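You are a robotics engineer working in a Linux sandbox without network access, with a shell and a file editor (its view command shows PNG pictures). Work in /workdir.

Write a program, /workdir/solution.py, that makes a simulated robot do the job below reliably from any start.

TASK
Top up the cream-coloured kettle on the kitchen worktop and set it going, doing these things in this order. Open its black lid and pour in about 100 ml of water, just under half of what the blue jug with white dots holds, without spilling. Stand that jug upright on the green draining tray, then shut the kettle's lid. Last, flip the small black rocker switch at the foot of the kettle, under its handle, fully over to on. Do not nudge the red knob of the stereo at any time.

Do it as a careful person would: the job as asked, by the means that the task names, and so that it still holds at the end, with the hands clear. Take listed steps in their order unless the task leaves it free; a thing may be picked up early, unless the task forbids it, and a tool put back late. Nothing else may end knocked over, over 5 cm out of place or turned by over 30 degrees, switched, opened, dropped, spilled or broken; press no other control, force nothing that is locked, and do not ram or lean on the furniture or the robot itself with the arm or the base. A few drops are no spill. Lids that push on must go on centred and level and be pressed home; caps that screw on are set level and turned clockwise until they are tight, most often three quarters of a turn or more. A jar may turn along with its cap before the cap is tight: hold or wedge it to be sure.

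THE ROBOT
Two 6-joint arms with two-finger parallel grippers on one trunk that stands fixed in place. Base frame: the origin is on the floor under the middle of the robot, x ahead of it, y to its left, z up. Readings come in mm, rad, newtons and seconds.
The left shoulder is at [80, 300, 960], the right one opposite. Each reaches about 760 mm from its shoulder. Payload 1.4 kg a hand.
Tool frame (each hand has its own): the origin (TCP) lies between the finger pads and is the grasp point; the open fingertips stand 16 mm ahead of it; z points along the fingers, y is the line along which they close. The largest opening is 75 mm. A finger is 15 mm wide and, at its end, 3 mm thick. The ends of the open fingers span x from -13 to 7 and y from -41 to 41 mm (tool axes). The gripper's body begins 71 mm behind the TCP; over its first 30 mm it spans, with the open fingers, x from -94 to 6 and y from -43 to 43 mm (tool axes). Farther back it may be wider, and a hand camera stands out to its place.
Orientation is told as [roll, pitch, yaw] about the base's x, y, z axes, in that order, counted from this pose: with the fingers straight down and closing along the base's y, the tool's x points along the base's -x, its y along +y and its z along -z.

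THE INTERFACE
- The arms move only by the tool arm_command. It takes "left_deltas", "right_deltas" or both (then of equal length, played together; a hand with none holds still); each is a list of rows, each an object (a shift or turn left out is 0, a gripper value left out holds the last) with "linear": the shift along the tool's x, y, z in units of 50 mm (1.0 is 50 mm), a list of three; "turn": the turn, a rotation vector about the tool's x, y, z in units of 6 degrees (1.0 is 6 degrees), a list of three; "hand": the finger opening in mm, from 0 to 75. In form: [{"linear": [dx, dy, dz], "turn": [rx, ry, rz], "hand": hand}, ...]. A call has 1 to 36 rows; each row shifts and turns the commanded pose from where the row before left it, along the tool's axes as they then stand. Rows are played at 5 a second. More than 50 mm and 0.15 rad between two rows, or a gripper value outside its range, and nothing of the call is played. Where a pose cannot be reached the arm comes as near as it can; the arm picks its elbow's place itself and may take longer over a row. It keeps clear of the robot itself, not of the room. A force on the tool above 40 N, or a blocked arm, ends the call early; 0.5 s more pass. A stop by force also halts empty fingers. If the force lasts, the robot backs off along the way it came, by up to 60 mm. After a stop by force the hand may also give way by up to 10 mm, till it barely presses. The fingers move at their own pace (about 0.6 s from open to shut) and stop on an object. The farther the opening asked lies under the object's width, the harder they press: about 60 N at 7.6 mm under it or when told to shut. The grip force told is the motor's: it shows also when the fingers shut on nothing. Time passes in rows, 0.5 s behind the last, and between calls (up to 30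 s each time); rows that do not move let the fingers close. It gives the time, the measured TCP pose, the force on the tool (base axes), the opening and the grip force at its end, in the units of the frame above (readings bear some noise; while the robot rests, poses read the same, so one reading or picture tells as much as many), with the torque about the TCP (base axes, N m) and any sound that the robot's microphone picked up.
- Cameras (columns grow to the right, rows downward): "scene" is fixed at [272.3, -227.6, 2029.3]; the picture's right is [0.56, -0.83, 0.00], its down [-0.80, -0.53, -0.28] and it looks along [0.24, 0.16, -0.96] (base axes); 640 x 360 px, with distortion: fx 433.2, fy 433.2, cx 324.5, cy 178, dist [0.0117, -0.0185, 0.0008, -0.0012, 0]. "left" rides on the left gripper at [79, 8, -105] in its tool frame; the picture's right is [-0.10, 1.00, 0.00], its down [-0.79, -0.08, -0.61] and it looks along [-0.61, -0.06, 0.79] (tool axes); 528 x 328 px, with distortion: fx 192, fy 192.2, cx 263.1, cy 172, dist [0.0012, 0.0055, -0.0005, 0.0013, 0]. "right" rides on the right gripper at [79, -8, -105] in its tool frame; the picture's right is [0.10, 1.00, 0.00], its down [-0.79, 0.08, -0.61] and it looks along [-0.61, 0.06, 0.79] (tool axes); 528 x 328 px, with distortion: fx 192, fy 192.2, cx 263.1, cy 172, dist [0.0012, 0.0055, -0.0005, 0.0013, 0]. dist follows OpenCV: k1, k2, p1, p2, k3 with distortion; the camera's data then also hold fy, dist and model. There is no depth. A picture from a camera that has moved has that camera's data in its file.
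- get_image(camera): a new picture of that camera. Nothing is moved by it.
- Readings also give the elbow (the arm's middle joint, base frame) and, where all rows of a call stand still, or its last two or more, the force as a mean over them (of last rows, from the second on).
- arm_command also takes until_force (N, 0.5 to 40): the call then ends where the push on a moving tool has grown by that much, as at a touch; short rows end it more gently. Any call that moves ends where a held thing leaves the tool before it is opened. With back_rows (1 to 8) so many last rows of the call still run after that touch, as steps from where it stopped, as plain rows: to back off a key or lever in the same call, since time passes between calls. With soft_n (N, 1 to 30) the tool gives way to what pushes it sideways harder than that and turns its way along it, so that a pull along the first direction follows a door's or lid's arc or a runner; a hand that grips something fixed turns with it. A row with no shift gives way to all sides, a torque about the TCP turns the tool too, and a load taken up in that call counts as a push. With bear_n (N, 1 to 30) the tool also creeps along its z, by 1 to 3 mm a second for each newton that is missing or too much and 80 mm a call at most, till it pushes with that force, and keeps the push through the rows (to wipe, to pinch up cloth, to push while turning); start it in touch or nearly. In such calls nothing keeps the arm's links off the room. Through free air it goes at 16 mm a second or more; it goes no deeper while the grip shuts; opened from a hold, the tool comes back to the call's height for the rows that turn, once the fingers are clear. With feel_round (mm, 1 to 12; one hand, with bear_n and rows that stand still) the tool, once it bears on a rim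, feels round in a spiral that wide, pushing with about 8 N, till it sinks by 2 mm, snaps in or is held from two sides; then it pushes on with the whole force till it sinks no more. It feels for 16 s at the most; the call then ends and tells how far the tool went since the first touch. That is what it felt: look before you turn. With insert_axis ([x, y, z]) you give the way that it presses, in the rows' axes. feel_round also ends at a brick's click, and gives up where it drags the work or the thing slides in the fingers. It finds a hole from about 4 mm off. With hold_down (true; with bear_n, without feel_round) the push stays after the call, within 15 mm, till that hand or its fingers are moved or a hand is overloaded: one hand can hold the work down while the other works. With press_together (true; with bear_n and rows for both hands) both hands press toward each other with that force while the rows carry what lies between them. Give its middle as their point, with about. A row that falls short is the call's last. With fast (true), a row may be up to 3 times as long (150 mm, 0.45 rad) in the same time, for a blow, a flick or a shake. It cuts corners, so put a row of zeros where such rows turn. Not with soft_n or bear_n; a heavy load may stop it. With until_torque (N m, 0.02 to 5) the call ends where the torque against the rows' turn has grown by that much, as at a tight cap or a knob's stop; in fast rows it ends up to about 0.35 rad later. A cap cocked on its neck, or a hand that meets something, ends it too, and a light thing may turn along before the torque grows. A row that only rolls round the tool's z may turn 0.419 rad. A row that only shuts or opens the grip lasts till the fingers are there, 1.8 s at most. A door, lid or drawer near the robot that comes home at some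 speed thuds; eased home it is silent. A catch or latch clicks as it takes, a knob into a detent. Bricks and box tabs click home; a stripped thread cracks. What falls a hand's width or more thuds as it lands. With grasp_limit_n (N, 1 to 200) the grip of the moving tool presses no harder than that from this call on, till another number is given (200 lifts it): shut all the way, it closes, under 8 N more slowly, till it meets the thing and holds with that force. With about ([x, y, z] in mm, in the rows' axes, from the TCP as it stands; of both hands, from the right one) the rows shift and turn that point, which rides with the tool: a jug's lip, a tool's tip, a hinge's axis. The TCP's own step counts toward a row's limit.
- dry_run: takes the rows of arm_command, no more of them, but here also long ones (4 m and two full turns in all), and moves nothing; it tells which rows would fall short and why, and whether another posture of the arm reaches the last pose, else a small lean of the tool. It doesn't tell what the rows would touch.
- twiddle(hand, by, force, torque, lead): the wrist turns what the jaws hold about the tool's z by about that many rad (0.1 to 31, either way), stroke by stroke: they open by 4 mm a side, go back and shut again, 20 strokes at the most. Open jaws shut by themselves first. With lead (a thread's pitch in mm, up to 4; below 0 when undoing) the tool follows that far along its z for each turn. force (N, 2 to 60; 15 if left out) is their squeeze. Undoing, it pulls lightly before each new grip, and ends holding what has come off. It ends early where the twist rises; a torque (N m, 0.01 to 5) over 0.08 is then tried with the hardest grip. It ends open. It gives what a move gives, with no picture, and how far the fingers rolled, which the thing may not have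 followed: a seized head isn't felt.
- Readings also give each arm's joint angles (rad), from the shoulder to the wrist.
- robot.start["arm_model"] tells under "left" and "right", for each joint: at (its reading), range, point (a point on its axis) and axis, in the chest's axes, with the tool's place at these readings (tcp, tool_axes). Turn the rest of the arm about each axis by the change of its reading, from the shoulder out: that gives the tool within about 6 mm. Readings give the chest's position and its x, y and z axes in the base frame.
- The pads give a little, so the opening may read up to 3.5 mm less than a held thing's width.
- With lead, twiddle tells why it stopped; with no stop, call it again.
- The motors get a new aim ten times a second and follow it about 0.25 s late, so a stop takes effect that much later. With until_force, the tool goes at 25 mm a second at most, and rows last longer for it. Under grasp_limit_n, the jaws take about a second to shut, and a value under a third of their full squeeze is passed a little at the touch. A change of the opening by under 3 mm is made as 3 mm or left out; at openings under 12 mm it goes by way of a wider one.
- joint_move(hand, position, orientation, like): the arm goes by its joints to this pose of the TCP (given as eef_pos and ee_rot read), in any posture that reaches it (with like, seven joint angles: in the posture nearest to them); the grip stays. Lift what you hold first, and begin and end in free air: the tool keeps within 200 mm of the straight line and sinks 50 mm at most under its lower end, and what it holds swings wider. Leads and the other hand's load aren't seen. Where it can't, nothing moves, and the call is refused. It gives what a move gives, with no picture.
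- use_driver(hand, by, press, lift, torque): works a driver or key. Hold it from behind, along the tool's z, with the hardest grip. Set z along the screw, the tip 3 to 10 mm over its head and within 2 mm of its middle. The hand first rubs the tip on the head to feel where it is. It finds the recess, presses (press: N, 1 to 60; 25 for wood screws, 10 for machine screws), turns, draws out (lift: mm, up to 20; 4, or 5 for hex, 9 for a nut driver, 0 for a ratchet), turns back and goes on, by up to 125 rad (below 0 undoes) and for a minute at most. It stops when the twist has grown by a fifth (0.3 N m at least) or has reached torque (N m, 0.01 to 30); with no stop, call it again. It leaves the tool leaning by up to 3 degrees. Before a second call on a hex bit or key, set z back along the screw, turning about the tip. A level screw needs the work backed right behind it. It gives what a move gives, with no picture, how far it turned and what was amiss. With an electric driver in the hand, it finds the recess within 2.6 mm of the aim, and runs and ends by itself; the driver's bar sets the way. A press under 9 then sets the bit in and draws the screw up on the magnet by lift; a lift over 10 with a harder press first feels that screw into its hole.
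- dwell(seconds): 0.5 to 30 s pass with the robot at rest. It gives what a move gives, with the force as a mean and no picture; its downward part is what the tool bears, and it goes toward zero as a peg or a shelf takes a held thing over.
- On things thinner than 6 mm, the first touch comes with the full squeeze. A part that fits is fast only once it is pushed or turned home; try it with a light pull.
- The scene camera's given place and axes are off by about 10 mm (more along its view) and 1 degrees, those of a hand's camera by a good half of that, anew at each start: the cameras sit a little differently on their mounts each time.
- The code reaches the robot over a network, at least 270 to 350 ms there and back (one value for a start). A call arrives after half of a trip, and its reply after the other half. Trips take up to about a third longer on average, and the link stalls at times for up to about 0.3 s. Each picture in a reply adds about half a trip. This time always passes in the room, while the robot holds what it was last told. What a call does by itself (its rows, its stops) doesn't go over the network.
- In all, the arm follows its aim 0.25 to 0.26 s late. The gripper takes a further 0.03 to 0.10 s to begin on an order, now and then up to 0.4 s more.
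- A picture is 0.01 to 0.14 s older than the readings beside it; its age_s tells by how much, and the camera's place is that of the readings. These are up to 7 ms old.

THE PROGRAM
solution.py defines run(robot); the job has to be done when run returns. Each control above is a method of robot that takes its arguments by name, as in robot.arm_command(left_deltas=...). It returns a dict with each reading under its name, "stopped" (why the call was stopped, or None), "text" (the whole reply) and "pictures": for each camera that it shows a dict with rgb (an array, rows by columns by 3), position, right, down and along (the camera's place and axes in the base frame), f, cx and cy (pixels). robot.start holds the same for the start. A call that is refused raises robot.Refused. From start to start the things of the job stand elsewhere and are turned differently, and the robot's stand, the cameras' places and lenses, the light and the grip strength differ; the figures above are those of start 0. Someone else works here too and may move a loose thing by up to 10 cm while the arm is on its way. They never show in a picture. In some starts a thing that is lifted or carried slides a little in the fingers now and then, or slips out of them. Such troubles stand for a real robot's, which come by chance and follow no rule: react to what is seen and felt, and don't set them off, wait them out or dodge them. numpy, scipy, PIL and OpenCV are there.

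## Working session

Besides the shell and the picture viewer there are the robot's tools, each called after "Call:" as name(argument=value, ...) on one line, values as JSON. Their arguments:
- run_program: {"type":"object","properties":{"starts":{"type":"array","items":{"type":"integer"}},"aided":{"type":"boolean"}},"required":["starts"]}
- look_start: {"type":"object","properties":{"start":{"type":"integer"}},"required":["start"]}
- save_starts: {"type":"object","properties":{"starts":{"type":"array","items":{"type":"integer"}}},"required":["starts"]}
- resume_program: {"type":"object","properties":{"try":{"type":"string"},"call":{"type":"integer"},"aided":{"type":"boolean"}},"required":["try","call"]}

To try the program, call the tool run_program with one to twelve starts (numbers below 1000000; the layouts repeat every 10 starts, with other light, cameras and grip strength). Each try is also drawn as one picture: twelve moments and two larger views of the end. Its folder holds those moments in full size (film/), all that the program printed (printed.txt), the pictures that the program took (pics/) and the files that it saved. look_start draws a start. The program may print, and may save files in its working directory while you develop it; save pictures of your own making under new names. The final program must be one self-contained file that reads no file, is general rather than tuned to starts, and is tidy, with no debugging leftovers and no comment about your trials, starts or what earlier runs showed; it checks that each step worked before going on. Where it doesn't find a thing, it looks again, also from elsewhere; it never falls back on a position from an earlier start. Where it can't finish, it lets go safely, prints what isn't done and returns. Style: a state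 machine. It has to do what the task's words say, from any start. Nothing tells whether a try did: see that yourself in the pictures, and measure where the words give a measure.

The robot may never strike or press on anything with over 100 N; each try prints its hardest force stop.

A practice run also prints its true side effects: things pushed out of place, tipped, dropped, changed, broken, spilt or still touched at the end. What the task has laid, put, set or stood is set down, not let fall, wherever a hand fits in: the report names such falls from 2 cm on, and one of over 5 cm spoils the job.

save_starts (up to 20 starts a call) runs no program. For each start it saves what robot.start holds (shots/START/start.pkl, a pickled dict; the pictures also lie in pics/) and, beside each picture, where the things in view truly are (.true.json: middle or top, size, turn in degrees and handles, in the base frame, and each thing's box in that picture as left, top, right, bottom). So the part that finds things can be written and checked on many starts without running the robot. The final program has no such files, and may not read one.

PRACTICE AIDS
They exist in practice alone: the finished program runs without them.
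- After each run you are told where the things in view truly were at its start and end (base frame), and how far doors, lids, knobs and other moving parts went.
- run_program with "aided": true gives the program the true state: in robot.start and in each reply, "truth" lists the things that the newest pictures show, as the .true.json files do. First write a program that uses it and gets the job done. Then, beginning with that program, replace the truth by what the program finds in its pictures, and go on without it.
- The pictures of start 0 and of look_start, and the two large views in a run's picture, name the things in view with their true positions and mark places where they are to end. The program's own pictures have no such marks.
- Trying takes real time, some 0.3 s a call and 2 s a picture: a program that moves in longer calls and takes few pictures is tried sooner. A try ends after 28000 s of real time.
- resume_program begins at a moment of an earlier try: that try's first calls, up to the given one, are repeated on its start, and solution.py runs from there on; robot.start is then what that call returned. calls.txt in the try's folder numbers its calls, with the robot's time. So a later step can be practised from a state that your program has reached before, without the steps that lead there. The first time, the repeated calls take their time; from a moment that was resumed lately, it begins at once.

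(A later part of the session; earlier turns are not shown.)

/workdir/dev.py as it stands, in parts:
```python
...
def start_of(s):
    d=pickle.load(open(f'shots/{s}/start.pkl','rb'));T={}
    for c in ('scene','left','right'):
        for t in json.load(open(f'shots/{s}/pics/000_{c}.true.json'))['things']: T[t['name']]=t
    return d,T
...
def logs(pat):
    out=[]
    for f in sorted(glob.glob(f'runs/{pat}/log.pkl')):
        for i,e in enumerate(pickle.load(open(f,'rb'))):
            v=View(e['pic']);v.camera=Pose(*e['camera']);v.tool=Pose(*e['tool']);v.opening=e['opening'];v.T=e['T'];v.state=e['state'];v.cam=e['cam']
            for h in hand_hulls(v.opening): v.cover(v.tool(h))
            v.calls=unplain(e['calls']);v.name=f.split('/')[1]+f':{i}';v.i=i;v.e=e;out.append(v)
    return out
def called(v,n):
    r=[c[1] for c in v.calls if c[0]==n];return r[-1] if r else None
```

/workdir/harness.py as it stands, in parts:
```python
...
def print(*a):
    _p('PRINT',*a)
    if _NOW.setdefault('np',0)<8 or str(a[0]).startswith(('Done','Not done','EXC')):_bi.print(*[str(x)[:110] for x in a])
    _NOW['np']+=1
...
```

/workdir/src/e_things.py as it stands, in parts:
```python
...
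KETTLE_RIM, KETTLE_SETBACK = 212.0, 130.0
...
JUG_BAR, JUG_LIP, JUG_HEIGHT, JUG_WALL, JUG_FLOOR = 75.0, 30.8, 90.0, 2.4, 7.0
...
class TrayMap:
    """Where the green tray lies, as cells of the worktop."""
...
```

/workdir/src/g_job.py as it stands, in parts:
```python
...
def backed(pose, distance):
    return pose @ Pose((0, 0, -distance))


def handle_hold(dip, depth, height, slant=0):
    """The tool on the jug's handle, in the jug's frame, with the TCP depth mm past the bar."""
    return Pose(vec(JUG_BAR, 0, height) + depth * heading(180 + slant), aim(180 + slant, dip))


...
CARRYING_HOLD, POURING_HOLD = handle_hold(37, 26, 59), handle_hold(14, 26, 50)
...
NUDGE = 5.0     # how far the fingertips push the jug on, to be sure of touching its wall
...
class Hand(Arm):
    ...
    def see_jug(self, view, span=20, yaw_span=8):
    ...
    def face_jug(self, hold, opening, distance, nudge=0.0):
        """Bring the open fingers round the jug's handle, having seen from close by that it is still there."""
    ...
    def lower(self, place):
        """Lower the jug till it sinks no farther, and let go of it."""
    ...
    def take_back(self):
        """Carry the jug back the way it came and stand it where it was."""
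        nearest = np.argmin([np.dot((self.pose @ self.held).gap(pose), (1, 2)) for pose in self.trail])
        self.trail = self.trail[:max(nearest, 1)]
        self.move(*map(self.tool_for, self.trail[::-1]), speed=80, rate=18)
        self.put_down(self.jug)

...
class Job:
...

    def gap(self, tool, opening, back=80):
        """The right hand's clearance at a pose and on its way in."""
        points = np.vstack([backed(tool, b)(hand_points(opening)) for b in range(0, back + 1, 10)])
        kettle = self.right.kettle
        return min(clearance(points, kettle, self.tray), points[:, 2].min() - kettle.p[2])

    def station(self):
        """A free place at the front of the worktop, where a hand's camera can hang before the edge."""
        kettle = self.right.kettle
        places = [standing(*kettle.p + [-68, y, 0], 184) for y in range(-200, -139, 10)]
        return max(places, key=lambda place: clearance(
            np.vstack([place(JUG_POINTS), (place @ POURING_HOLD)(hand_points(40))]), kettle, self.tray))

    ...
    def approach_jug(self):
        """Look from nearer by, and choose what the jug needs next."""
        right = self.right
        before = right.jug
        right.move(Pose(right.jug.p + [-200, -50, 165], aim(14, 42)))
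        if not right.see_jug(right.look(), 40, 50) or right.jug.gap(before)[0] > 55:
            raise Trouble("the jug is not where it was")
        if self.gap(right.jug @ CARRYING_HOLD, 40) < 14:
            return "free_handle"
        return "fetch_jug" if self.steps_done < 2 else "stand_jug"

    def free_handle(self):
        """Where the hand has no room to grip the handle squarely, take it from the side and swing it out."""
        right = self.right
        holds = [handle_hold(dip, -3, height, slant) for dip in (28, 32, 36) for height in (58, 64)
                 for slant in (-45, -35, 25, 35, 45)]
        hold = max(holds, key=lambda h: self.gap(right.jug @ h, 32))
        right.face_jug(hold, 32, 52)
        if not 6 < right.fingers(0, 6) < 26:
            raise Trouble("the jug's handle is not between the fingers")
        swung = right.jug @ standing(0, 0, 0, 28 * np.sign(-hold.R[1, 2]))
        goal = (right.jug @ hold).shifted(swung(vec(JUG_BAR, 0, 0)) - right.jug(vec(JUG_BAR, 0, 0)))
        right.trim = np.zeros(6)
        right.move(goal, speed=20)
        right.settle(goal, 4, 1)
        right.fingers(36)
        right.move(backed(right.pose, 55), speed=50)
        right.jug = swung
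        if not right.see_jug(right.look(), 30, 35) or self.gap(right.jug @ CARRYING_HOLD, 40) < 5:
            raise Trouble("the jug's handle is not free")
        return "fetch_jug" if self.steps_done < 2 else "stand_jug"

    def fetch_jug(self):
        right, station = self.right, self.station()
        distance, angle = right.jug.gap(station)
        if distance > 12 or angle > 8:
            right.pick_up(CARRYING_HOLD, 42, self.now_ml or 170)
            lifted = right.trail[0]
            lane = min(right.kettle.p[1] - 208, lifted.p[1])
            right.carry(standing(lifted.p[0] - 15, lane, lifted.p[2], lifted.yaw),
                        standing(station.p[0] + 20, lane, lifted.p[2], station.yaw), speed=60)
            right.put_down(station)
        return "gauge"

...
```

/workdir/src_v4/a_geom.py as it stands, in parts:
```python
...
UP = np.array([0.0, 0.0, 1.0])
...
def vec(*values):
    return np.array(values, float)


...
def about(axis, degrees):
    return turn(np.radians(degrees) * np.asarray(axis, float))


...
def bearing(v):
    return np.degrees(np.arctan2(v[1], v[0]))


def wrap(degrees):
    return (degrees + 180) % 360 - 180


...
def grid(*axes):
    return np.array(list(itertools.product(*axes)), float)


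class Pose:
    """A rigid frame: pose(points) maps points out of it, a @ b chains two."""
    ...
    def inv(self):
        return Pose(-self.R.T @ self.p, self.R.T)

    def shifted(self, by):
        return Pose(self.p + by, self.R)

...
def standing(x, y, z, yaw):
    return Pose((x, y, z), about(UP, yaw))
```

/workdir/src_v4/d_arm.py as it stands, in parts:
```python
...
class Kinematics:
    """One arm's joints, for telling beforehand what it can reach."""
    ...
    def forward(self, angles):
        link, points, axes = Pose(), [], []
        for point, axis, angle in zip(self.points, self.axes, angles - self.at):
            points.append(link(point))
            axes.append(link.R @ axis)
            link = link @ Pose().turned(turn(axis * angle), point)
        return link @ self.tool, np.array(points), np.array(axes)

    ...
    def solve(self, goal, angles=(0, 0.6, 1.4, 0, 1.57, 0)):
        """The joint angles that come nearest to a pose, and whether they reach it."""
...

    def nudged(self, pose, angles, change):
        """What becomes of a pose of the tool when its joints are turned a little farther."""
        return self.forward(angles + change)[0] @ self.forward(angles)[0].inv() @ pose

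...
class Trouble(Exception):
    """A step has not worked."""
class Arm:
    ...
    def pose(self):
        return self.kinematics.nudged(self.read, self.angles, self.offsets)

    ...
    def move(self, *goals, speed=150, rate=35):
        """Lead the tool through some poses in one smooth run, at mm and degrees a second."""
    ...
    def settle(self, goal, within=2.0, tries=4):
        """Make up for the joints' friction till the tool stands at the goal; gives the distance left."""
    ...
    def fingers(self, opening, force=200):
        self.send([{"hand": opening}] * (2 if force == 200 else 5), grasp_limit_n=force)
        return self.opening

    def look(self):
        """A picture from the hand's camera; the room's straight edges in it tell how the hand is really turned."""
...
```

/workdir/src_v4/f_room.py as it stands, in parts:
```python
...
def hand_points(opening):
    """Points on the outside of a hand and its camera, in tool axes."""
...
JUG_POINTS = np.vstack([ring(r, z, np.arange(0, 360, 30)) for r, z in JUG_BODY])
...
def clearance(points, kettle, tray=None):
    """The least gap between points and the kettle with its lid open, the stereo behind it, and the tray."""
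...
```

Call:
run_program(starts=[31,33,37,38], aided=true)

```text
start 31: the program ran to its end; ended at 620 s after 293 calls; force stops 0; side effects: none; picture: runs/027_start31/film.png
truly, at the start (base frame, mm): kettle lid middle [611.0, 217.0, 1045.0], turned to -0.0 degrees (shut 0.0, open 82.0); coffee bean jug middle [676.0, 40.0, 875.0], turned 180.0 degrees; kettle middle [610.0, 189.0, 944.0], turned -90.0 degrees; draining tray middle [705.0, -217.0, 842.0], turned 106.0 degrees; kettle switch middle [513.0, 165.0, 868.0], turned to -0.0 degrees (shut 0.0, open 14.0); stereo power knob middle [727.0, 355.0, 1020.0], turned to 0.0 degrees (shut 0.0, open 70.0); kettle base middle [610.0, 220.0, 841.0], turned -90.0 degrees; honey jar middle [560.0, 480.0, 883.0], turned -120.0 degrees; honey jar lid middle [560.0, 480.0, 936.0], turned -120.0 degrees; far kitchen drawer middle [657.0, -260.0, 725.0], slid to 0.0 (shut 0.0, open 343.0); low crate middle [585.0, 570.0, 915.0], turned -90.0 degrees; near cassette flap middle [731.0, 325.0, 911.0], turned to -0.0 degrees (shut 0.0, open 38.0); middle kitchen drawer middle [657.0, 160.0, 725.0], slid to 0.0 (shut 0.0, open 343.0); far cassette flap middle [731.0, 195.0, 911.0], turned to -0.0 degrees (shut 0.0, open 38.0); stereo volume knob middle [727.0, 260.0, 1020.0], turned to 0.0 degrees (shut 0.0, open 240.0); stereo tuning knob middle [727.0, 165.0, 1020.0], turned to 0.0 degrees (shut 0.0, open 270.0)
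truly, at the end (base frame, mm): kettle lid middle [611.0, 217.0, 1045.0], turned to -0.0 degrees (shut 0.0, open 82.0); coffee bean jug middle [677.0, -223.0, 879.0], turned 179.0 degrees; kettle middle [610.0, 189.0, 944.0], turned -90.0 degrees; draining tray middle [705.0, -217.0, 842.0], turned 106.0 degrees; kettle switch middle [515.0, 165.0, 859.0], turned to 14.0 degrees (shut 0.0, open 14.0); stereo power knob middle [727.0, 355.0, 1020.0], turned to 0.0 degrees (shut 0.0, open 70.0); honey jar lid middle [560.0, 480.0, 936.0], turned -120.0 degrees; honey jar middle [560.0, 480.0, 883.0], turned -120.0 degrees; kettle base middle [610.0, 220.0, 841.0], turned -90.0 degrees; low crate middle [585.0, 570.0, 915.0], turned -90.0 degrees; stereo volume knob middle [727.0, 260.0, 1020.0], turned to 0.0 degrees (shut 0.0, open 240.0); cream tub cap middle [610.0, 640.0, 957.0], turned -140.0 degrees; near cassette flap middle [731.0, 325.0, 911.0], turned to -0.0 degrees (shut 0.0, open 38.0); stereo tuning knob middle [727.0, 165.0, 1020.0], turned to 0.0 degrees (shut 0.0, open 270.0); cream tub middle [610.0, 640.0, 897.0], turned -140.0 degrees
truly, parts that move: kettle lid turns from 0 (shut) to 82 (open) degrees: -0 at the start, -0 to 82 on the way, -0 at the end; kettle switch turns from 0 (shut) to 14 (open) degrees: -0 at the start, -0 to 14 on the way, 14 at the end; stereo power knob turns from 0 (shut) to 70 (open) degrees: 0 at the start, 0 to 0 on the way, 0 at the end; far kitchen drawer slides from 0 (shut) to 343 (open) mm: 0 at the start, 0 to 0 on the way, 0 at the end; near cassette flap turns from 0 (shut) to 38 (open) degrees: -0 at the start, -0 to -0 on the way, -0 at the end; middle kitchen drawer slides from 0 (shut) to 343 (open)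 mm: 0 at the start, 0 to 0 on the way, 0 at the end; far cassette flap turns from 0 (shut) to 38 (open) degrees: -0 at the start, -0 to -0 on the way, -0 at the end; stereo volume knob turns from 0 (shut) to 240 (open) degrees: 0 at the start, 0 to 0 on the way, 0 at the end
In fetch_jug: the right hand does not get where it should.
In fetch_jug: the right hand does not get where it should.
In fetch_jug: the right hand does not get where it should.
In fetch_jug: the right hand does not get where it should.
In fetch_jug: the right hand does not get where it should.
Done.

start 33: the program ran to its end; ended at 391 s after 181 calls; force stops 0; side effects: none; picture: runs/027_start33/film.png
truly, at the start (base frame, mm): kettle lid middle [611.0, 67.0, 1045.0], turned to -0.0 degrees (shut 0.0, open 82.0); coffee bean jug middle [676.0, -110.0, 875.0], turned 180.0 degrees; kettle middle [610.0, 39.0, 944.0], turned -90.0 degrees; draining tray middle [633.0, -375.0, 842.0], turned -93.0 degrees; kettle switch middle [513.0, 15.0, 868.0], turned to -0.0 degrees (shut 0.0, open 14.0); stereo power knob middle [727.0, 205.0, 1020.0], turned to 0.0 degrees (shut 0.0, open 70.0); honey jar middle [560.0, 330.0, 883.0], turned -120.0 degrees; honey jar lid middle [560.0, 330.0, 936.0], turned -120.0 degrees; low crate middle [585.0, 420.0, 915.0], turned -90.0 degrees; far kitchen drawer middle [657.0, -410.0, 725.0], slid to 0.0 (shut 0.0, open 343.0); cream tub middle [610.0, 490.0, 897.0], turned -140.0 degrees; cream tub cap middle [610.0, 490.0, 957.0], turned -140.0 degrees; kettle base middle [610.0, 70.0, 841.0], turned -90.0 degrees; near kitchen drawer middle [657.0, 430.0, 725.0], slid to 0.0 (shut 0.0, open 343.0); middle kitchen drawer middle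 [657.0, 10.0, 725.0], slid to 0.0 (shut 0.0, open 343.0); near cassette flap middle [731.0, 175.0, 911.0], turned to -0.0 degrees (shut 0.0, open 38.0)
truly, at the end (base frame, mm): kettle lid middle [611.0, 67.0, 1045.0], turned to -0.0 degrees (shut 0.0, open 82.0); coffee bean jug middle [634.0, -377.0, 879.0], turned 180.0 degrees; kettle middle [610.0, 39.0, 944.0], turned -90.0 degrees; draining tray middle [633.0, -375.0, 842.0], turned -93.0 degrees; kettle switch middle [515.0, 15.0, 859.0], turned to 14.0 degrees (shut 0.0, open 14.0); stereo power knob middle [727.0, 205.0, 1020.0], turned to 0.0 degrees (shut 0.0, open 70.0); honey jar lid middle [560.0, 330.0, 936.0], turned -120.0 degrees; honey jar middle [560.0, 330.0, 883.0], turned -120.0 degrees; low crate middle [585.0, 420.0, 915.0], turned -90.0 degrees; cream tub cap middle [610.0, 490.0, 957.0], turned -140.0 degrees; cream tub middle [610.0, 490.0, 897.0], turned -140.0 degrees; kettle base middle [610.0, 70.0, 841.0], turned -90.0 degrees
truly, parts that move: kettle lid turns from 0 (shut) to 82 (open) degrees: -0 at the start, -0 to 82 on the way, -0 at the end; kettle switch turns from 0 (shut) to 14 (open) degrees: -0 at the start, -0 to 14 on the way, 14 at the end; stereo power knob turns from 0 (shut) to 70 (open) degrees: 0 at the start, 0 to 0 on the way, 0 at the end; far kitchen drawer slides from 0 (shut) to 343 (open) mm: 0 at the start, 0 to 0 on the way, 0 at the end; near kitchen drawer slides from 0 (shut) to 343 (open) mm: 0 at the start, 0 to 0 on the way, 0 at the end; middle kitchen drawer slides from 0 (shut) to 343 (open) mm: 0 at the start, 0 to 0 on the way, 0 at the end; near cassette flap turns from 0 (shut) to 38 (open) degrees: -0 at the start, -0 to -0 on the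 way, -0 at the end; stereo volume knob turns from 0 (shut) to 240 (open) degrees: 0 at the start, 0 to 0 on the way, 0 at the end
Done.

start 37: the program ran to its end; ended at 521 s after 250 calls; force stops 4, the hardest at 40 N; side effects: none; picture: runs/027_start37/film.png
truly, at the start (base frame, mm): kettle lid middle [661.0, 117.0, 1045.0], turned to -0.0 degrees (shut 0.0, open 82.0); coffee bean jug middle [726.0, -60.0, 875.0], turned 180.0 degrees; kettle middle [660.0, 89.0, 944.0], turned -90.0 degrees; draining tray middle [694.0, -266.0, 842.0], turned -83.0 degrees; kettle switch middle [563.0, 65.0, 868.0], turned to -0.0 degrees (shut 0.0, open 14.0); stereo power knob middle [777.0, 255.0, 1020.0], turned to 0.0 degrees (shut 0.0, open 70.0); honey jar middle [610.0, 380.0, 883.0], turned -120.0 degrees; honey jar lid middle [610.0, 380.0, 936.0], turned -120.0 degrees; low crate middle [635.0, 470.0, 915.0], turned -90.0 degrees; kettle base middle [660.0, 120.0, 841.0], turned -90.0 degrees; far kitchen drawer middle [707.0, -360.0, 725.0], slid to 0.0 (shut 0.0, open 343.0); cream tub middle [660.0, 540.0, 897.0], turned -140.0 degrees; cream tub cap middle [660.0, 540.0, 957.0], turned -140.0 degrees; near cassette flap middle [781.0, 225.0, 911.0], turned to -0.0 degrees (shut 0.0, open 38.0); near kitchen drawer middle [707.0, 480.0, 725.0], slid to 0.0 (shut 0.0, open 343.0); middle kitchen drawer middle [707.0, 60.0, 725.0], slid to 0.0 (shut 0.0, open 343.0)
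truly, at the end (base frame, mm): kettle lid middle [662.0, 70.0, 1102.0], turned to 81.9 degrees (shut 0.0, open 82.0); coffee bean jug middle [743.0, -68.0, 875.0], turned -154.0 degrees; kettle middle [661.0, 91.0, 944.0], turned -89.0 degrees; draining tray middle [694.0, -266.0, 842.0], turned -83.0 degrees; kettle switch middle [565.0, 66.0, 868.0], turned to 0.0 degrees (shut 0.0, open 14.0); stereo power knob middle [777.0, 255.0, 1020.0], turned to 0.0 degrees (shut 0.0, open 70.0); honey jar lid middle [610.0, 380.0, 936.0], turned -120.0 degrees; honey jar middle [610.0, 380.0, 883.0], turned -120.0 degrees; low crate middle [635.0, 470.0, 915.0], turned -90.0 degrees; cream tub cap middle [660.0, 540.0, 957.0], turned -140.0 degrees; cream tub middle [660.0, 540.0, 897.0], turned -140.0 degrees
truly, parts that move: kettle lid turns from 0 (shut) to 82 (open) degrees: -0 at the start, -0 to 82 on the way, 81.9 at the end; kettle switch turns from 0 (shut) to 14 (open) degrees: -0 at the start, -0 to -0 on the way, 0 at the end; stereo power knob turns from 0 (shut) to 70 (open) degrees: 0 at the start, 0 to 0 on the way, 0 at the end; far kitchen drawer slides from 0 (shut) to 343 (open) mm: 0 at the start, 0 to 0 on the way, 0 at the end; near cassette flap turns from 0 (shut) to 38 (open) degrees: -0 at the start, -0 to -0 on the way, -0 at the end; near kitchen drawer slides from 0 (shut) to 343 (open) mm: 0 at the start, 0 to 0 on the way, 0 at the end; middle kitchen drawer slides from 0 (shut) to 343 (open) mm: 0 at the start, 0 to 0 on the way, 0 at the end; stereo volume knob turns from 0 (shut) to 240 (open) degrees: 0 at the start, 0 to 0 on the way, 0 at the end
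In fetch_jug: the right hand does not get where it should.
In free_handle: the jug's handle is not free.
In fetch_jug: the right arm was stopped: stopped in row 1 (right hand): the force on the tool passed its limit
In free_handle: the jug's handle is not free.
In fetch_jug: the right arm was stopped: stopped in row 1 (right hand): the force on the tool passed its limit
While clearing out: the left arm was stopped: stopped in row 2 (right hand): the force on the tool passed its 
In free_handle: the right hand does not get where it should.
In free_handle: the jug's handle is not free.
Not done: pour in the water; stand the jug on the tray; shut the lid; switch the kettle on.

start 38: the program ran to its end; ended at 107 s after 54 calls; force stops 5, the hardest at 40 N; side effects: bean jug is still touched; picture: runs/027_start38/film.png
truly, at the start (base frame, mm): kettle lid middle [611.0, 217.0, 1045.0], turned to -0.0 degrees (shut 0.0, open 82.0); coffee bean jug middle [676.0, 40.0, 875.0], turned 180.0 degrees; kettle middle [610.0, 189.0, 944.0], turned -90.0 degrees; draining tray middle [656.0, -185.0, 842.0], turned -97.0 degrees; kettle switch middle [513.0, 165.0, 868.0], turned to -0.0 degrees (shut 0.0, open 14.0); stereo power knob middle [727.0, 355.0, 1020.0], turned to 0.0 degrees (shut 0.0, open 70.0); kettle base middle [610.0, 220.0, 841.0], turned -90.0 degrees; honey jar middle [561.0, 481.0, 883.0], turned -120.0 degrees; honey jar lid middle [561.0, 481.0, 936.0], turned -120.0 degrees; far kitchen drawer middle [657.0, -260.0, 725.0], slid to 0.0 (shut 0.0, open 343.0); low crate middle [586.0, 571.0, 915.0], turned -90.0 degrees; near cassette flap middle [731.0, 325.0, 911.0], turned to -0.0 degrees (shut 0.0, open 38.0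); middle kitchen drawer middle [657.0, 160.0, 725.0], slid to 0.0 (shut 0.0, open 343.0); far cassette flap middle [731.0, 195.0, 911.0], turned to -0.0 degrees (shut 0.0, open 38.0); stereo volume knob middle [727.0, 260.0, 1020.0], turned to 0.0 degrees (shut 0.0, open 240.0); stereo tuning knob middle [727.0, 165.0, 1020.0], turned to 0.0 degrees (shut 0.0, open 270.0)
truly, at the end (base frame, mm): kettle lid middle [611.0, 167.0, 1102.0], turned to 82.0 degrees (shut 0.0, open 82.0); coffee bean jug middle [669.0, 35.0, 875.0], turned -142.0 degrees; kettle middle [610.0, 189.0, 944.0], turned -90.0 degrees; draining tray middle [656.0, -185.0, 842.0], turned -97.0 degrees; kettle switch middle [514.0, 165.0, 868.0], turned to 0.0 degrees (shut 0.0, open 14.0); stereo power knob middle [727.0, 355.0, 1020.0], turned to 0.0 degrees (shut 0.0, open 70.0); far cassette flap middle [731.0, 195.0, 911.0], turned to -0.0 degrees (shut 0.0, open 38.0); stereo tuning knob middle [727.0, 165.0, 1020.0], turned to 0.0 degrees (shut 0.0, open 270.0); kettle base middle [610.0, 220.0, 841.0], turned -90.0 degrees; middle kitchen drawer middle [657.0, 160.0, 725.0], slid to 0.0 (shut 0.0, open 343.0); stereo volume knob middle [727.0, 260.0, 1020.0], turned to 0.0 degrees (shut 0.0, open 240.0); honey jar lid middle [561.0, 481.0, 936.0], turned -120.0 degrees; near cassette flap middle [731.0, 325.0, 911.0], turned to -0.0 degrees (shut 0.0, open 38.0); far kitchen drawer middle [657.0, -260.0, 725.0], slid to 0.0 (shut 0.0, open 343.0); honey jar middle [561.0, 481.0, 883.0], turned -120.0 degrees; stereo middle [869.0, 260.0, 998.0], turned -90.0 degrees
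truly, parts that move: kettle lid turns from 0 (shut) to 82 (open) degrees: -0 at the start, -0 to 82 on the way, 82 at the end; kettle switch turns from 0 (shut) to 14 (open) degrees: -0 at the start, -0 to -0 on the way, 0 at the end; stereo power knob turns from 0 (shut) to 70 (open) degrees: 0 at the start, 0 to 0 on the way, 0 at the end; far kitchen drawer slides from 0 (shut) to 343 (open) mm: 0 at the start, 0 to 0 on the way, 0 at the end; near cassette flap turns from 0 (shut) to 38 (open) degrees: -0 at the start, -0 to -0 on the way, -0 at the end; middle kitchen drawer slides from 0 (shut) to 343 (open) mm: 0 at the start, 0 to 0 on the way, 0 at the end; far cassette flap turns from 0 (shut) to 38 (open) degrees: -0 at the start, -0 to -0 on the way, -0 at the end; stereo volume knob turns from 0 (shut) to 240 (open) degrees: 0 at the start, 0 to 0 on the way, 0 at the end
In fetch_jug: the right arm was stopped: stopped in row 9 (right hand): the force on the tool passed its limit
While clearing out: the right arm was stopped: stopped in row 3 (right hand): the force on the tool passed its
While clearing out: the right arm was stopped: stopped in row 3 (right hand): the force on the tool passed its
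While clearing out: the right arm was stopped: stopped in row 3 (right hand): the force on the tool passed its
While clearing out: the right arm was stopped: stopped in row 3 (right hand): the force on the tool passed its
Not done: pour in the water; stand the jug on the tray; shut the lid; switch the kettle on.
```

```bash
cd /workdir && ./sm.sh 027 | cut -c1-420; for s in 31 37 38; do echo "#### $s"; awk '/== fetch_jug/{c++} c==1' runs/027_start$s/log.txt | cut -c1-170 | tr -s ' ' | awk '{print} /TROUBLE/{exit}' | tail -12; done
```

```text
-- runs/027_start31

 find_kettle#2 open_lid#4 A-1.00/0.57=-0.0 g22.9 A82.00/0.66=82.0 find_jug#20 j0.43 approach_jug#22 j0.80 free_handle#24 j0.63 g13.3 j0.68 fetch_jug#38 j0.79 TROUBLE the right hand does not get where it should 
 find_kettle#52 open_lid#54 A85.00/0.68=82.0 find_jug#57 j0.74!y5 approach_jug#59 j0.78 fetch_jug#61 j0.67 TROUBLE the right hand does not get where it should 
 find_kettle#75 open_lid#77 A84.00/0.68=82.0 find_jug#80 j0.74!y6 approach_jug#82 j0.77 fetch_jug#84 j0.75 TEXT 92 ['right hand out of reach, approached as far as the arm can: row 2 (row 2: the arm TROUBLE the right hand does not get where it should 
 find_kettle#94 open_lid#96 A84.00/0.67=82.0 find_jug#99 j0.68!y7 approach_jug#101 j0.76 fetch_jug#103 j0.78 TEXT 111 ['right hand out of reach, approached as far as the arm can: row 9 (row 9: the ar TEXT 112 ['right hand out of reach, approached as far as the arm can: row 6 (row 6: the ar TROUBLE the right hand does not get where it should 
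 find_kettle#114 open_lid#116 A85.00/0.64=82.0 find_jug#119 j0.70!y9 approach_jug#121 j0.82 fetch_jug#123 j0.84 TEXT 129 ['right hand out of reach, approached as far as the arm can: row 8 (row 8: the ar TEXT 130 ['right hand out of reach, approached as far as the arm can: row 3 (row 3: the ar TROUBLE the right hand does not get where it should 
 find_kettle#132 open_lid#134 A83.00/0.67=82.0 find_jug#137 j0.62!y10 approach_jug#139 j0.85 fetch_jug#141 j0.78 TEXT 149 ['right hand out of reach, approached as far as the arm can: row 8 (row 8: the ar TEXT 150 ['right hand out of reach, approached as far as the arm can: row 3 (row 3: the ar g9.9 TEXT 152 ['right hand out of reach, approached as far as the arm can: row 6 (row 6: the ar h2/1/0.61 TEXT 154 ['right ha
 gauge#166 j0.79 a0.79 w56.30/0.25 j0.68 a0.69 w56.25/0.22 ML (162.95, 162.95) 
 pour#178 j0.86 j0.70 g10.2 h4/1/0.73 h0/3/0.74 h38/38/0.63 h75/75/0.72 h76/76/0.72 h0/3/0.72 j0.81 
 gauge#218 j0.70 a0.71 w23.51/0.47 j0.70 a0.71 w25.18/0.40 ML (162.95, 56.91) 
 stand_jug#229 j0.80 g10.5 h2/1/0.80 h4/1/0.95 h4/1/0.90 j0.92 j0.95 shut_lid#259 A81.00/0.63=81.8 g22.9 A-2.00/0.52=-0.0 switch_on#276 A-1.00/0.87=0.0 g0.0 A13.00/0.69=14.0 calls 293 t 619.7 cpu 44.964663292
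-- runs/027_start33

 find_kettle#2 open_lid#4 A-1.00/0.54=-0.0 g22.7 A81.00/0.49=82.0 find_jug#20 j0.79 approach_jug#22 j0.80 free_handle#24 j0.64 g14.3 j0.73 fetch_jug#36 j0.82 g10.8 h2/1/0.82 h1/0/0.82 j0.80 
 gauge#59 j0.73 a0.75 w56.00/0.27 j0.73 a0.73 w56.32/0.27 ML (161.34, 161.34) 
 pour#69 j0.84 j0.72 g10.4 h4/1/0.78 h2/3/0.78 h38/39/0.75 h75/76/0.75 h76/76/0.78 h1/5/0.76 j0.71 
 gauge#108 j0.66 a0.65 w22.99/0.50 j0.80 a0.80 w24.54/0.45 ML (161.34, 55.25) 
 stand_jug#117 j0.85 g10.4 h1/0/0.84 h0/2/0.90 h1/3/0.93 j0.91 j0.98 shut_lid#146 A81.00/0.60=81.8 g22.7 A-2.00/0.55=-0.0 switch_on#165 A-2.00/0.93=0.0 g0.0 A14.00/0.75=14.0 calls 181 t 391.0 cpu 24.304697361
-- runs/027_start37

 find_kettle#2 open_lid#4 A-1.00/0.58=-0.0 g21.1 A83.00/0.68=82.0 find_jug#20 j0.63 approach_jug#22 j0.76 free_handle#24 j0.54 g13.0 j0.77 fetch_jug#38 j0.82 TEXT 46 ['right hand out of reach, approached as far as the arm can: row 1 (row 1: the arm TROUBLE the right hand does not get where it should 
 find_kettle#48 open_lid#50 A83.00/0.70=82.0 find_jug#53 j0.65 approach_jug#55 j0.77 free_handle#57 k0.35 j0.60 g13.2 j0.85 TROUBLE the jug's handle is not free 
 find_kettle#74 open_lid#76 A84.00/0.68=81.9 find_jug#79 j0.66 approach_jug#81 j0.77 free_handle#83 j0.61 g13.2 j0.73 fetch_jug#98 j0.79 TEXT 109 ['right hand out of reach, approached as far as the arm can: row 8 (row 8: the ar TEXT 110 ['stopped in row 1 (right hand): the force on the tool passed its limit at 40 N ( TROUBLE the right arm was stopped: stopped in row 1 (right hand): the force on the tool passed its li
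 find_kettle#112 open_lid#114 A83.00/0.65=81.9 find_jug#117 j0.77 approach_jug#119 j0.76 free_handle#121 k0.55 j0.61 g13.4 j0.78 TROUBLE the jug's handle is not free 
 find_kettle#139 open_lid#141 A82.00/0.66=81.9 find_jug#144 j0.53!y-6 approach_jug#146 j0.78 free_handle#148 j0.55 g12.5 j0.76 fetch_jug#163 j0.72 TEXT 170 ['right hand out of reach, approached as far as the arm can: row 6 (row 6: the ar TEXT 171 ['stopped in row 1 (right hand): the force on the tool passed its limit at 40 N ( TROUBLE the right arm was stopped: stopped in row 1 (right hand): the force on the tool pas
 find_kettle#174 open_lid#176 A83.00/0.70=81.9 find_jug#179 j0.84 approach_jug#181 j0.76 free_handle#183 TROUBLE the right hand does not get where it should 
 find_kettle#191 open_lid#193 A82.00/0.67=81.9 find_jug#196 j0.75 approach_jug#198 j0.70 free_handle#200 k0.47 j0.68 g13.2 j0.80 TROUBLE the jug's handle is not free 
 find_kettle#216 open_lid#218 A83.00/0.67=81.9 find_jug#221 j0.65 approach_jug#223 j0.73 free_handle#225 j0.57 g12.8 j0.75 fetch_jug#239 k0.62 j0.78 TEXT 247 ['right hand out of reach, approached as far as the arm can: row 9 (row 9: the ar TEXT 248 ['stopped in row 1 (right hand): the force on the tool passed its limit at 40 N ( TROUBLE the right arm was stopped: stopped in row 1 (right hand): the force on the tool p
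-- runs/027_start38

 find_kettle#2 open_lid#4 A-1.00/0.59=-0.0 g23.0 A80.00/0.58=82.0 find_jug#20 j0.50 approach_jug#22 j0.77 free_handle#24 j0.64 g14.0 j0.73 fetch_jug#37 j0.81 g10.9 TEXT 45 ['stopped in row 9 (right hand): the force on the tool passed its limit at 40 N (t TROUBLE the right arm was stopped: stopped in row 9 (right hand): the force on the tool passed its limit at 40 N (the readings are from after the stop); the commande
#### 31
 look8 right #42 t=88.2 at [615.5 -11.8 934.5] offs [ 0.1 2.2 -2.9 3.1 0.3 1.6] open 39.1
 find_kettle (P([608.6 228. 827.9] yaw -89.2 tilt 0.0), 0.82) TRUE [610. 220.3] z 846.0 yaw -90.0 tilt 0
 find_jug (P([692. 61.9 829.8] yaw -139.7 tilt 0.0), 0.79) TRUE [695.2 58.5] z 830.0 yaw -140.0 tilt 0
 move r #43 [629.2 8.7 917.7] err [ 1.5 -1. 3.6] [-0. -0.4 -0.1] trim [ 0.4 1. -1.7] lag 6 F [-8.0, -4.6, -1.3]
 move r #44 [629.2 8.7 917.7] err [0.9 0.1 3.2] [ 0.1 -0.3 -0. ] trim [-0.8 1.9 -4.6] lag 8 F [-1.0, -0.2, 0.9]
 move r #45 [629.2 8.7 917.7] err [ 0.2 -0. 0.1] [-0.1 -0. 0.1] trim [-1.6 1.8 -7.1] lag 8 F [1.1, 0.9, 1.3]
 move r #46 [658.4 33.5 888.8] err [ 1.4 -0.1 3.3] [ 0.3 -0.4 0.2] trim [-1.2 1.4 -5.6] lag 10 F [-10.9, -6.3, 0.4]
 move r #47 [658.4 33.5 888.8] err [-1.2 -1.3 -3.3] [-0.3 0.6 -0.1] trim [-2.3 1.5 -8.3] lag 6 F [-9.5, -6.3, -0.9]
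 move r #48 [658.4 33.5 888.8] err [-0.9 -0.1 -5.5] [-0.2 0.5 -0. ] trim [-1.4 2.5 -5.6] lag 3 F [-10.2, -5.9, 0.2]
 move r #49 [658.4 33.5 888.8] err [1.1 0.6 5.1] [ 0.2 -0.3 -0.1] trim [-0.7 2.6 -1.2] lag 7 F [-6.5, -3.7, -0.7]
 move r #50 [658.4 33.5 888.8] err [ -3.6 -1.3 -20.5] [-0.9 1.8 -0. ] trim [-1.6 2.1 -5.3] lag 16 F [8.8, 3.6, 0.3]
 TROUBLE the right hand does not get where it should
#### 37
== fetch_jug #38 t=84.2
 move r #40 [ 659.5 -100.6 929.4] err [-0.7 -6.3 3.6] [-0.4 -0.3 -0.9] trim [-0.2 -4.4 0.3] lag 4 F [-12.1, -3.1, -2.3]
 move r #41 [ 659.5 -100.6 929.4] err [ 0.3 -2.6 1.9] [ 0. -0.2 -0.2] trim [ 0.4 0.7 -2.5] lag 6 F [-7.3, -2.9, -1.7]
 look8 right #42 t=90.6 at [ 659.2 -103.8 930.3] offs [ 0.3 4.7 -6.1 6.4 0.4 -0.9] open 38.9
 find_kettle (P([657.9 128.1 824.4] yaw -89.1 tilt 0.0), 0.74) TRUE [661. 119.3] z 846.0 yaw -90.0 tilt 0
 find_jug (P([742.5 -34.6 824.8] yaw -142.7 tilt 0.0), 0.82) TRUE [748.4 -41.1] z 830.0 yaw -145.0 tilt 0
 move r #43 [677. -84.5 912.6] err [ 0.6 -1.3 3.1] [ 0.2 -0.3 0.3] trim [ 0.3 0.6 -2.3] lag 6 F [-11.8, -3.3, -1.5]
 move r #44 [677. -84.5 912.6] err [-0.2 -0.6 0.8] [-0.2 -0.1 -0.1] trim [-0.1 1.6 -4.8] lag 6 F [-7.7, -2.5, -0.4]
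 move r #45 [707.5 -61.2 883.8] err [-16.5 -7.3 -35.3] [-1.4 4.6 0. ] trim [-0.1 1.3 -3.7] lag 35 F [-8.4, -3.5, -1.7]
 TEXT 46 ['right hand out of reach, approached as far as the arm can: row 1 (row 1: the arm is stretched; short by 4.0 mm and 0.0 rad)']
 move r #46 [707.5 -61.2 883.8] err [-10.1 -4.7 -24. ] [-0.7 2.4 0.1] trim [0. 0. 0.] lag 2 F [-3.1, -1.2, -0.3]
 TROUBLE the right hand does not get where it should
#### 38
== fetch_jug #37 t=80.2
 move r #39 [610.4 -4. 930.9] err [-0.2 -2.7 8.8] [ 0.3 -0.5 0.3] trim [-0.5 -1.8 2.9] lag 6 F [-11.8, -5.8, -1.5]
 move r #40 [610.4 -4. 930.9] err [ 0.2 -1.7 1.8] [ 0.1 -0.1 -0.2] trim [-0.3 0.4 -4.1] lag 6 F [-4.3, -2.3, 0.7]
 look8 right #41 t=86.4 at [609.9 -6.2 932.6] offs [ 2.1 4.4 -5.7 6. 4.4 -0.1] open 39.4
 find_kettle (P([605. 234.1 825.9] yaw -89.6 tilt 0.0), 0.81) TRUE [610. 220.3] z 846.0 yaw -90.0 tilt 0
 find_jug (P([691.1 66.4 827.3] yaw -142.0 tilt 0.0), 0.81) TRUE [700. 56.5] z 830.0 yaw -143.0 tilt 0
 move r #42 [626.2 15.7 915.1] err [ 0.4 -1. 2.1] [ 0. -0.3 0.3] trim [-0.3 0.3 -3.7] lag 6 F [-13.4, -6.4, -1.3]
 move r #43 [656.4 39.3 886.3] err [ 0.3 -2.2 -0.6] [-0.3 -0.1 0. ] trim [-0.2 0.3 -2.9] lag 3 F [-13.7, -7.9, -0.1]
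 shut 10.9 51.1
 TEXT 45 ['stopped in row 9 (right hand): the force on the tool passed its limit at 40 N (the readings are from after the stop); the commanded pose is now the measured 
 TROUBLE the right arm was stopped: stopped in row 9 (right hand): the force on the tool passed its limit at 40 N (the readings are from after the stop); the commanded 
```

```bash
cd /workdir && cat > t43.py <<'P'
from dev import *
exec(open('src/g_job.py').read())
d,T=start_of(0);K=Kinematics(d,'right');print(np.degrees(K.limits[2]))
def wrist(a):
    t,p,ax=K.forward(a);u=ax[1];r=p[3]-p[1];r-=u*(r@u);return np.linalg.norm(r)
a=K.at.copy()
print([(e,round(wrist(np.r_[a[:2],np.radians(e),a[3:]]))) for e in range(0,100,10)])
for n,j,h in(('31 deep',standing(695,58,830,-140),handle_hold(37,31,59)),('31 shallow',standing(695,58,830,-140),handle_hold(37,8,59)),('37 deep',standing(748,-41,830,-145),handle_hold(37,31,59)),('37 shallow',standing(748,-41,830,-145),handle_hold(37,8,59)),
  ('38',standing(700,56,830,-143),handle_hold(37,31,59)),('33',standing(695,-92,830,-140),handle_hold(37,31,59)),('0',standing(695,-42,830,-140),handle_hold(37,31,59)),('4',standing(695,8,830,-140),handle_hold(37,31,59)),('6',standing(735.5,-88,830,-150),handle_hold(37,31,59)),
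  ('free7 28',standing(748.5,-60,830,180),handle_hold(28,-3,58,35)),('free7 36',standing(748.5,-60,830,180),handle_hold(36,-3,64,35)),('free1 36',standing(698.5,40,830,180),handle_hold(36,-3,64,35)),('tray',standing(700,-217,837,180),handle_hold(37,26,59)),('tray',standing(700,-380,837,180),handle_hold(37,26,59))):
    for up in (0,50):
        a,ok=K.solve((j@h).shifted(up*UP));print(n if not up else '',ok,'elbow %.0f wrist %.0f'%(np.degrees(a[2]),wrist(a)),end=' ')
    print()
for v in logs('027*'):
    if v.state=='free_handle' and v.opening<34 and v.i<9:
        j=called(v,'find_jug')[0];h=j.inv()@v.tool;print(v.name,'slant %.0f dip %.0f'%(wrap(bearing(h.R[:,2])-180),-np.degrees(np.arcsin(h.R[2,2]))))
P
python3 t43.py; grep -h "TEXT 45" runs/027_start38/log.txt; grep -A12 "TEXT 45" runs/027_start38/log.txt | cut -c1-150 | tail -10
```

```text
[  2. 175.]
[(0, 513), (10, 516), (20, 515), (30, 511), (40, 503), (50, 491), (60, 475), (70, 455), (80, 432), (90, 406)]
31 deep True elbow 22 wrist 515  False elbow 9 wrist 516 
31 shallow True elbow 48 wrist 493  True elbow 36 wrist 507 
37 deep False elbow 2 wrist 514  False elbow 35 wrist 507 
37 shallow True elbow 40 wrist 503  True elbow 17 wrist 516 
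38 True elbow 15 wrist 516  False elbow 8 wrist 516 
33 True elbow 63 wrist 469  True elbow 55 wrist 483 
0 True elbow 57 wrist 480  True elbow 48 wrist 494 
4 True elbow 46 wrist 495  True elbow 33 wrist 509 
6 True elbow 46 wrist 496  True elbow 32 wrist 510 
free7 28 True elbow 69 wrist 456  True elbow 64 wrist 468 
free7 36 True elbow 54 wrist 485  True elbow 44 wrist 499 
free1 36 True elbow 57 wrist 480  True elbow 48 wrist 494 
tray True elbow 81 wrist 429  True elbow 75 wrist 445 
tray True elbow 82 wrist 428  True elbow 75 wrist 444 
027_start31:6 slant 46 dip 28
027_start33:6 slant 46 dip 36
027_start37:6 slant 39 dip 36
027_start38:6 slant 46 dip 36
   TEXT 45 ['stopped in row 9 (right hand): the force on the tool passed its limit at 40 N (the readings are from after the stop); the commanded pose is now the measured one']
    move l #46 [ 320.  340. 1050.] err [ 0.3  0.6 -0.5] [0.  0.3 0.1] trim [0. 0. 0.] lag 1 F [2.8, 0.7, 2.2]
  look9 right #47 t=97.8 at [655.5  36.7 890.4] offs [ 2.1  4.5 -5.8  6.1  4.2 -0.3] open 10.9
   find_held_jug (P([693.   66.8 826.2] yaw -141.8 tilt 1.0), 0.71)  TRUE [698.7  54.9] z 830.0 yaw -142.0 tilt 0
   TEXT 48 ['right hand out of reach, approached as far as the arm can: row 3 (row 3: the arm is stretched; short by 8.0 mm and 0.0 rad)', 'stopped in
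PRINT While clearing out: the right arm was stopped: stopped in row 3 (right hand): the force on the tool passed its limit at 40 N (the readings are f
  look10 right #49 t=100.2 at [652.4  35.3 890.4] offs [ 2.1  4.4 -5.7  6.1  4.2 -0.4] open 10.9
   find_held_jug (P([690.2  65.1 826.1] yaw -142.0 tilt 2.1), 0.81)  TRUE [694.7  52.9] z 830.0 yaw -142.0 tilt 0
   TEXT 50 ['stopped in row 3 (right hand): the force on the tool passed its limit at 40 N (the readings are from after the stop); the commanded pose 
PRINT While clearing out: the right arm was stopped: stopped in row 3 (right hand): the force on the tool passed its limit at 40 N (the readings are f
  look11 right #51 t=102.4 at [651.   34.9 885.8] offs [ 2.1  4.3 -5.6  5.9  4.5  0.1] open 10.9
```

```bash
cd /workdir && python3 - <<'P'
p='src/d_arm.py';s=open(p).read()
s=s.replace('''    def nudged(self, pose''','''    def spare_reach(self, goal):
        """By how many mm the arm could stretch beyond a pose."""
        shoulder, elbow, wrist = self.points[1:4]
        return (np.linalg.norm(elbow - shoulder) + np.linalg.norm(wrist - elbow)
                - np.linalg.norm((goal @ self.tool.inv())(wrist) - shoulder))

    def nudged(self, pose''')
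open(p,'w').write(s)
p='src/g_job.py';s=open(p).read()
a=s.index("    def gap(self, tool");b=s.index("    def station(")
s=s[:a]+'''    def room(self, tool, opening):
        """The mm that the right hand has to spare at a pose: in its reach, and round it on its way in."""
        points = np.vstack([backed(tool, b)(hand_points(opening)) for b in range(0, 81, 10)])
        kettle = self.right.kettle
        return min(clearance(points, kettle, self.tray), points[:, 2].min() - kettle.p[2],
                   self.right.kinematics.spare_reach(tool) - 18)

    def room_to_lift(self, jug):
        return self.room(jug @ Pose((-NUDGE, 0, 0)) @ CARRYING_HOLD, 38)

    def plan_slide(self):
        """A light hold on the handle's bar, and a shift of it that leaves room to lift the jug.

        The jug turns into line with the fingers as they shut. Gives the hold, the shift and the jug's new pose.
        """
        jug, kettle = self.right.jug, self.right.kettle
        slants = {slant: max((handle_hold(dip, -3, height, slant) for dip in (24, 28, 32, 36) for height in (58, 64)),
                             key=lambda hold: self.room(jug @ hold, 32)) for slant in (0, 25, 35, 45, -25, -35, -45)}
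        slant = max(slants, key=lambda s: min(self.room(jug @ slants[s], 32), 25) - 0.02 * abs(s))
        hold, turned = slants[slant], jug.turned(about(UP, 0.9 * slant), jug(vec(JUG_BAR, 0, 0)))

        def merit(shift):
            moved = turned.shifted(shift)
            return min(self.room_to_lift(moved), self.room((jug @ hold).shifted(shift), 36) + 8,
                       clearance(moved(JUG_POINTS), kettle, self.tray),
                       moved.p[0] - kettle.p[0] + KETTLE_SETBACK - 40, 26) - 0.04 * np.linalg.norm(shift)

        shift = max(grid(np.arange(-80, 31, 8), np.arange(-80, 81, 8), [0]), key=merit)
        return hold, shift, turned.shifted(shift)

'''+s[b:]
s=s.replace("if self.gap(right.jug @ CARRYING_HOLD, 40) < 14:","if self.room_to_lift(right.jug) < 13:")
a=s.index("    def free_handle(");b=s.index("    def fetch_jug(")
s=s[:a]+'''    def free_handle(self):
        """Where the hand has no room or reach to lift the jug, slide it to a better place first."""
        right = self.right
        hold, shift, moved = self.plan_slide()
        right.face_jug(hold, 32, 52)
        if not 6 < right.fingers(0, 6) < 26:
            raise Trouble("the jug's handle is not between the fingers")
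        goal = (right.jug @ hold).shifted(shift)
        right.trim = np.zeros(6)
        right.move(goal, speed=20)
        right.settle(goal, 4, 1)
        right.fingers(36)
        right.move(backed(right.pose, 55), speed=50)
        right.jug = moved
        if not right.see_jug(right.look(), 30, 35) or self.room_to_lift(right.jug) < 5:
            raise Trouble("the jug's handle is not free")
        return "fetch_jug" if self.steps_done < 2 else "stand_jug"

'''+s[b:]
s=s.replace('''        """Carry the jug back the way it came and stand it where it was."""
''','''        """Carry the jug back the way it came and stand it where it was."""
        if (self.pose @ self.held).gap(self.jug)[0] < 20:
            return self.lower(self.jug)
''')
open(p,'w').write(s)
P
cat > t44.py <<'P'
from dev import *
import time
exec(open('src/g_job.py').read())
class J(Job):
    def __init__(s):pass
class H:pass
d,T=start_of(0);K=Kinematics(d,'right');print(K.points[1:4],K.spare_reach(standing(695,58,830,-140)@handle_hold(37,31,59)),K.spare_reach(standing(695,-42,830,-140)@handle_hold(37,31,59)))
seen=set()
for run in('027*','025*','024*','02[12]*'):
  for v in logs(run):
    if v.state=='find_jug':tray=TrayMap(v);k=called(v,'find_kettle')[0]
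    s=int(v.name.split('start')[1].split(':')[0])%10
    if v.state=='approach_jug' and s not in seen:
        seen.add(s);j=J();j.right=H();j.right.kettle=k;j.tray=tray;j.right.jug=jug=called(v,'find_jug')[0];j.right.kinematics=K
        t=time.time();hold,shift,m=j.plan_slide()
        print(v.name,'room %.0f'%j.room_to_lift(jug),'slant %.0f dip %.0f h %.0f'%(wrap(bearing(hold.R[:,2])-180),-np.degrees(np.arcsin(hold.R[2,2])),hold.p[2]),'r %.0f'%j.room(jug@hold,32),shift,'jug moves',(m.p-jug.p).round(),'yaw %.0f lift %.0f spare %.0f jugclear %.0f'%(m.yaw,j.room_to_lift(m),K.spare_reach(m@CARRYING_HOLD),clearance(m(JUG_POINTS),k,tray)),'dz %.0f'%(jug.p[2]-k.p[2]),'%.1fs'%(time.time()-t))
P
python3 t44.py
```

```text
[[  80.  -300.   960. ]
 [ 199.  -299.7 1195.6]
 [ 441.2 -299.  1125. ]] -1.9099970948035434 32.63536233289045
027_start31:5 room -42 slant 45 dip 28 h 64 r 19 [-72. -64.   0.] jug moves [-91. -16.   0.] yaw -138 lift 35 spare 92 jugclear 28 dz -3 3.7s
027_start33:5 room 5 slant 35 dip 32 h 64 r 18 [-80. -56.   0.] jug moves [-92. -17.   0.] yaw -146 lift 25 spare 147 jugclear 30 dz -2 4.0s
027_start37:5 room -30 slant 0 dip 24 h 64 r 9 [-48. -24.   0.] jug moves [-48. -24.   0.] yaw -176 lift 22 spare 45 jugclear 20 dz -7 4.0s
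027_start38:5 room -44 slant 35 dip 36 h 64 r 10 [-80. -48.   0.] jug moves [-92.  -9.   0.] yaw -147 lift 14 spare 93 jugclear 20 dz -7 3.4s
025_start20:5 room 1 slant 45 dip 28 h 64 r 17 [  0. -48.   0.] jug moves [-19.   0.   0.] yaw -138 lift 30 spare 52 jugclear 41 dz -2 3.7s
025_start22:5 room -42 slant 35 dip 28 h 64 r 23 [-32. -40.   0.] jug moves [-44.  -1.   0.] yaw -147 lift 26 spare 49 jugclear 28 dz 6 2.7s
025_start24:5 room -19 slant 45 dip 24 h 64 r 23 [-24. -48.   0.] jug moves [-42.   1.   0.] yaw -139 lift 33 spare 55 jugclear 28 dz 8 3.8s
024_start6:5 room -8 slant -25 dip 32 h 64 r 36 [-32.   0.   0.] jug moves [-22. -27.   0.] yaw -170 lift 27 spare 49 jugclear 45 dz 2 4.1sTraceback (most recent call last):
  File "/workdir/t44.py", line 11, in <module>
    if v.state=='find_jug':tray=TrayMap(v);k=called(v,'find_kettle')[0]
                                             ~~~~~~~~~~~~~~~~~~~~~~~^^^
TypeError: 'NoneType' object is not subscriptable
```

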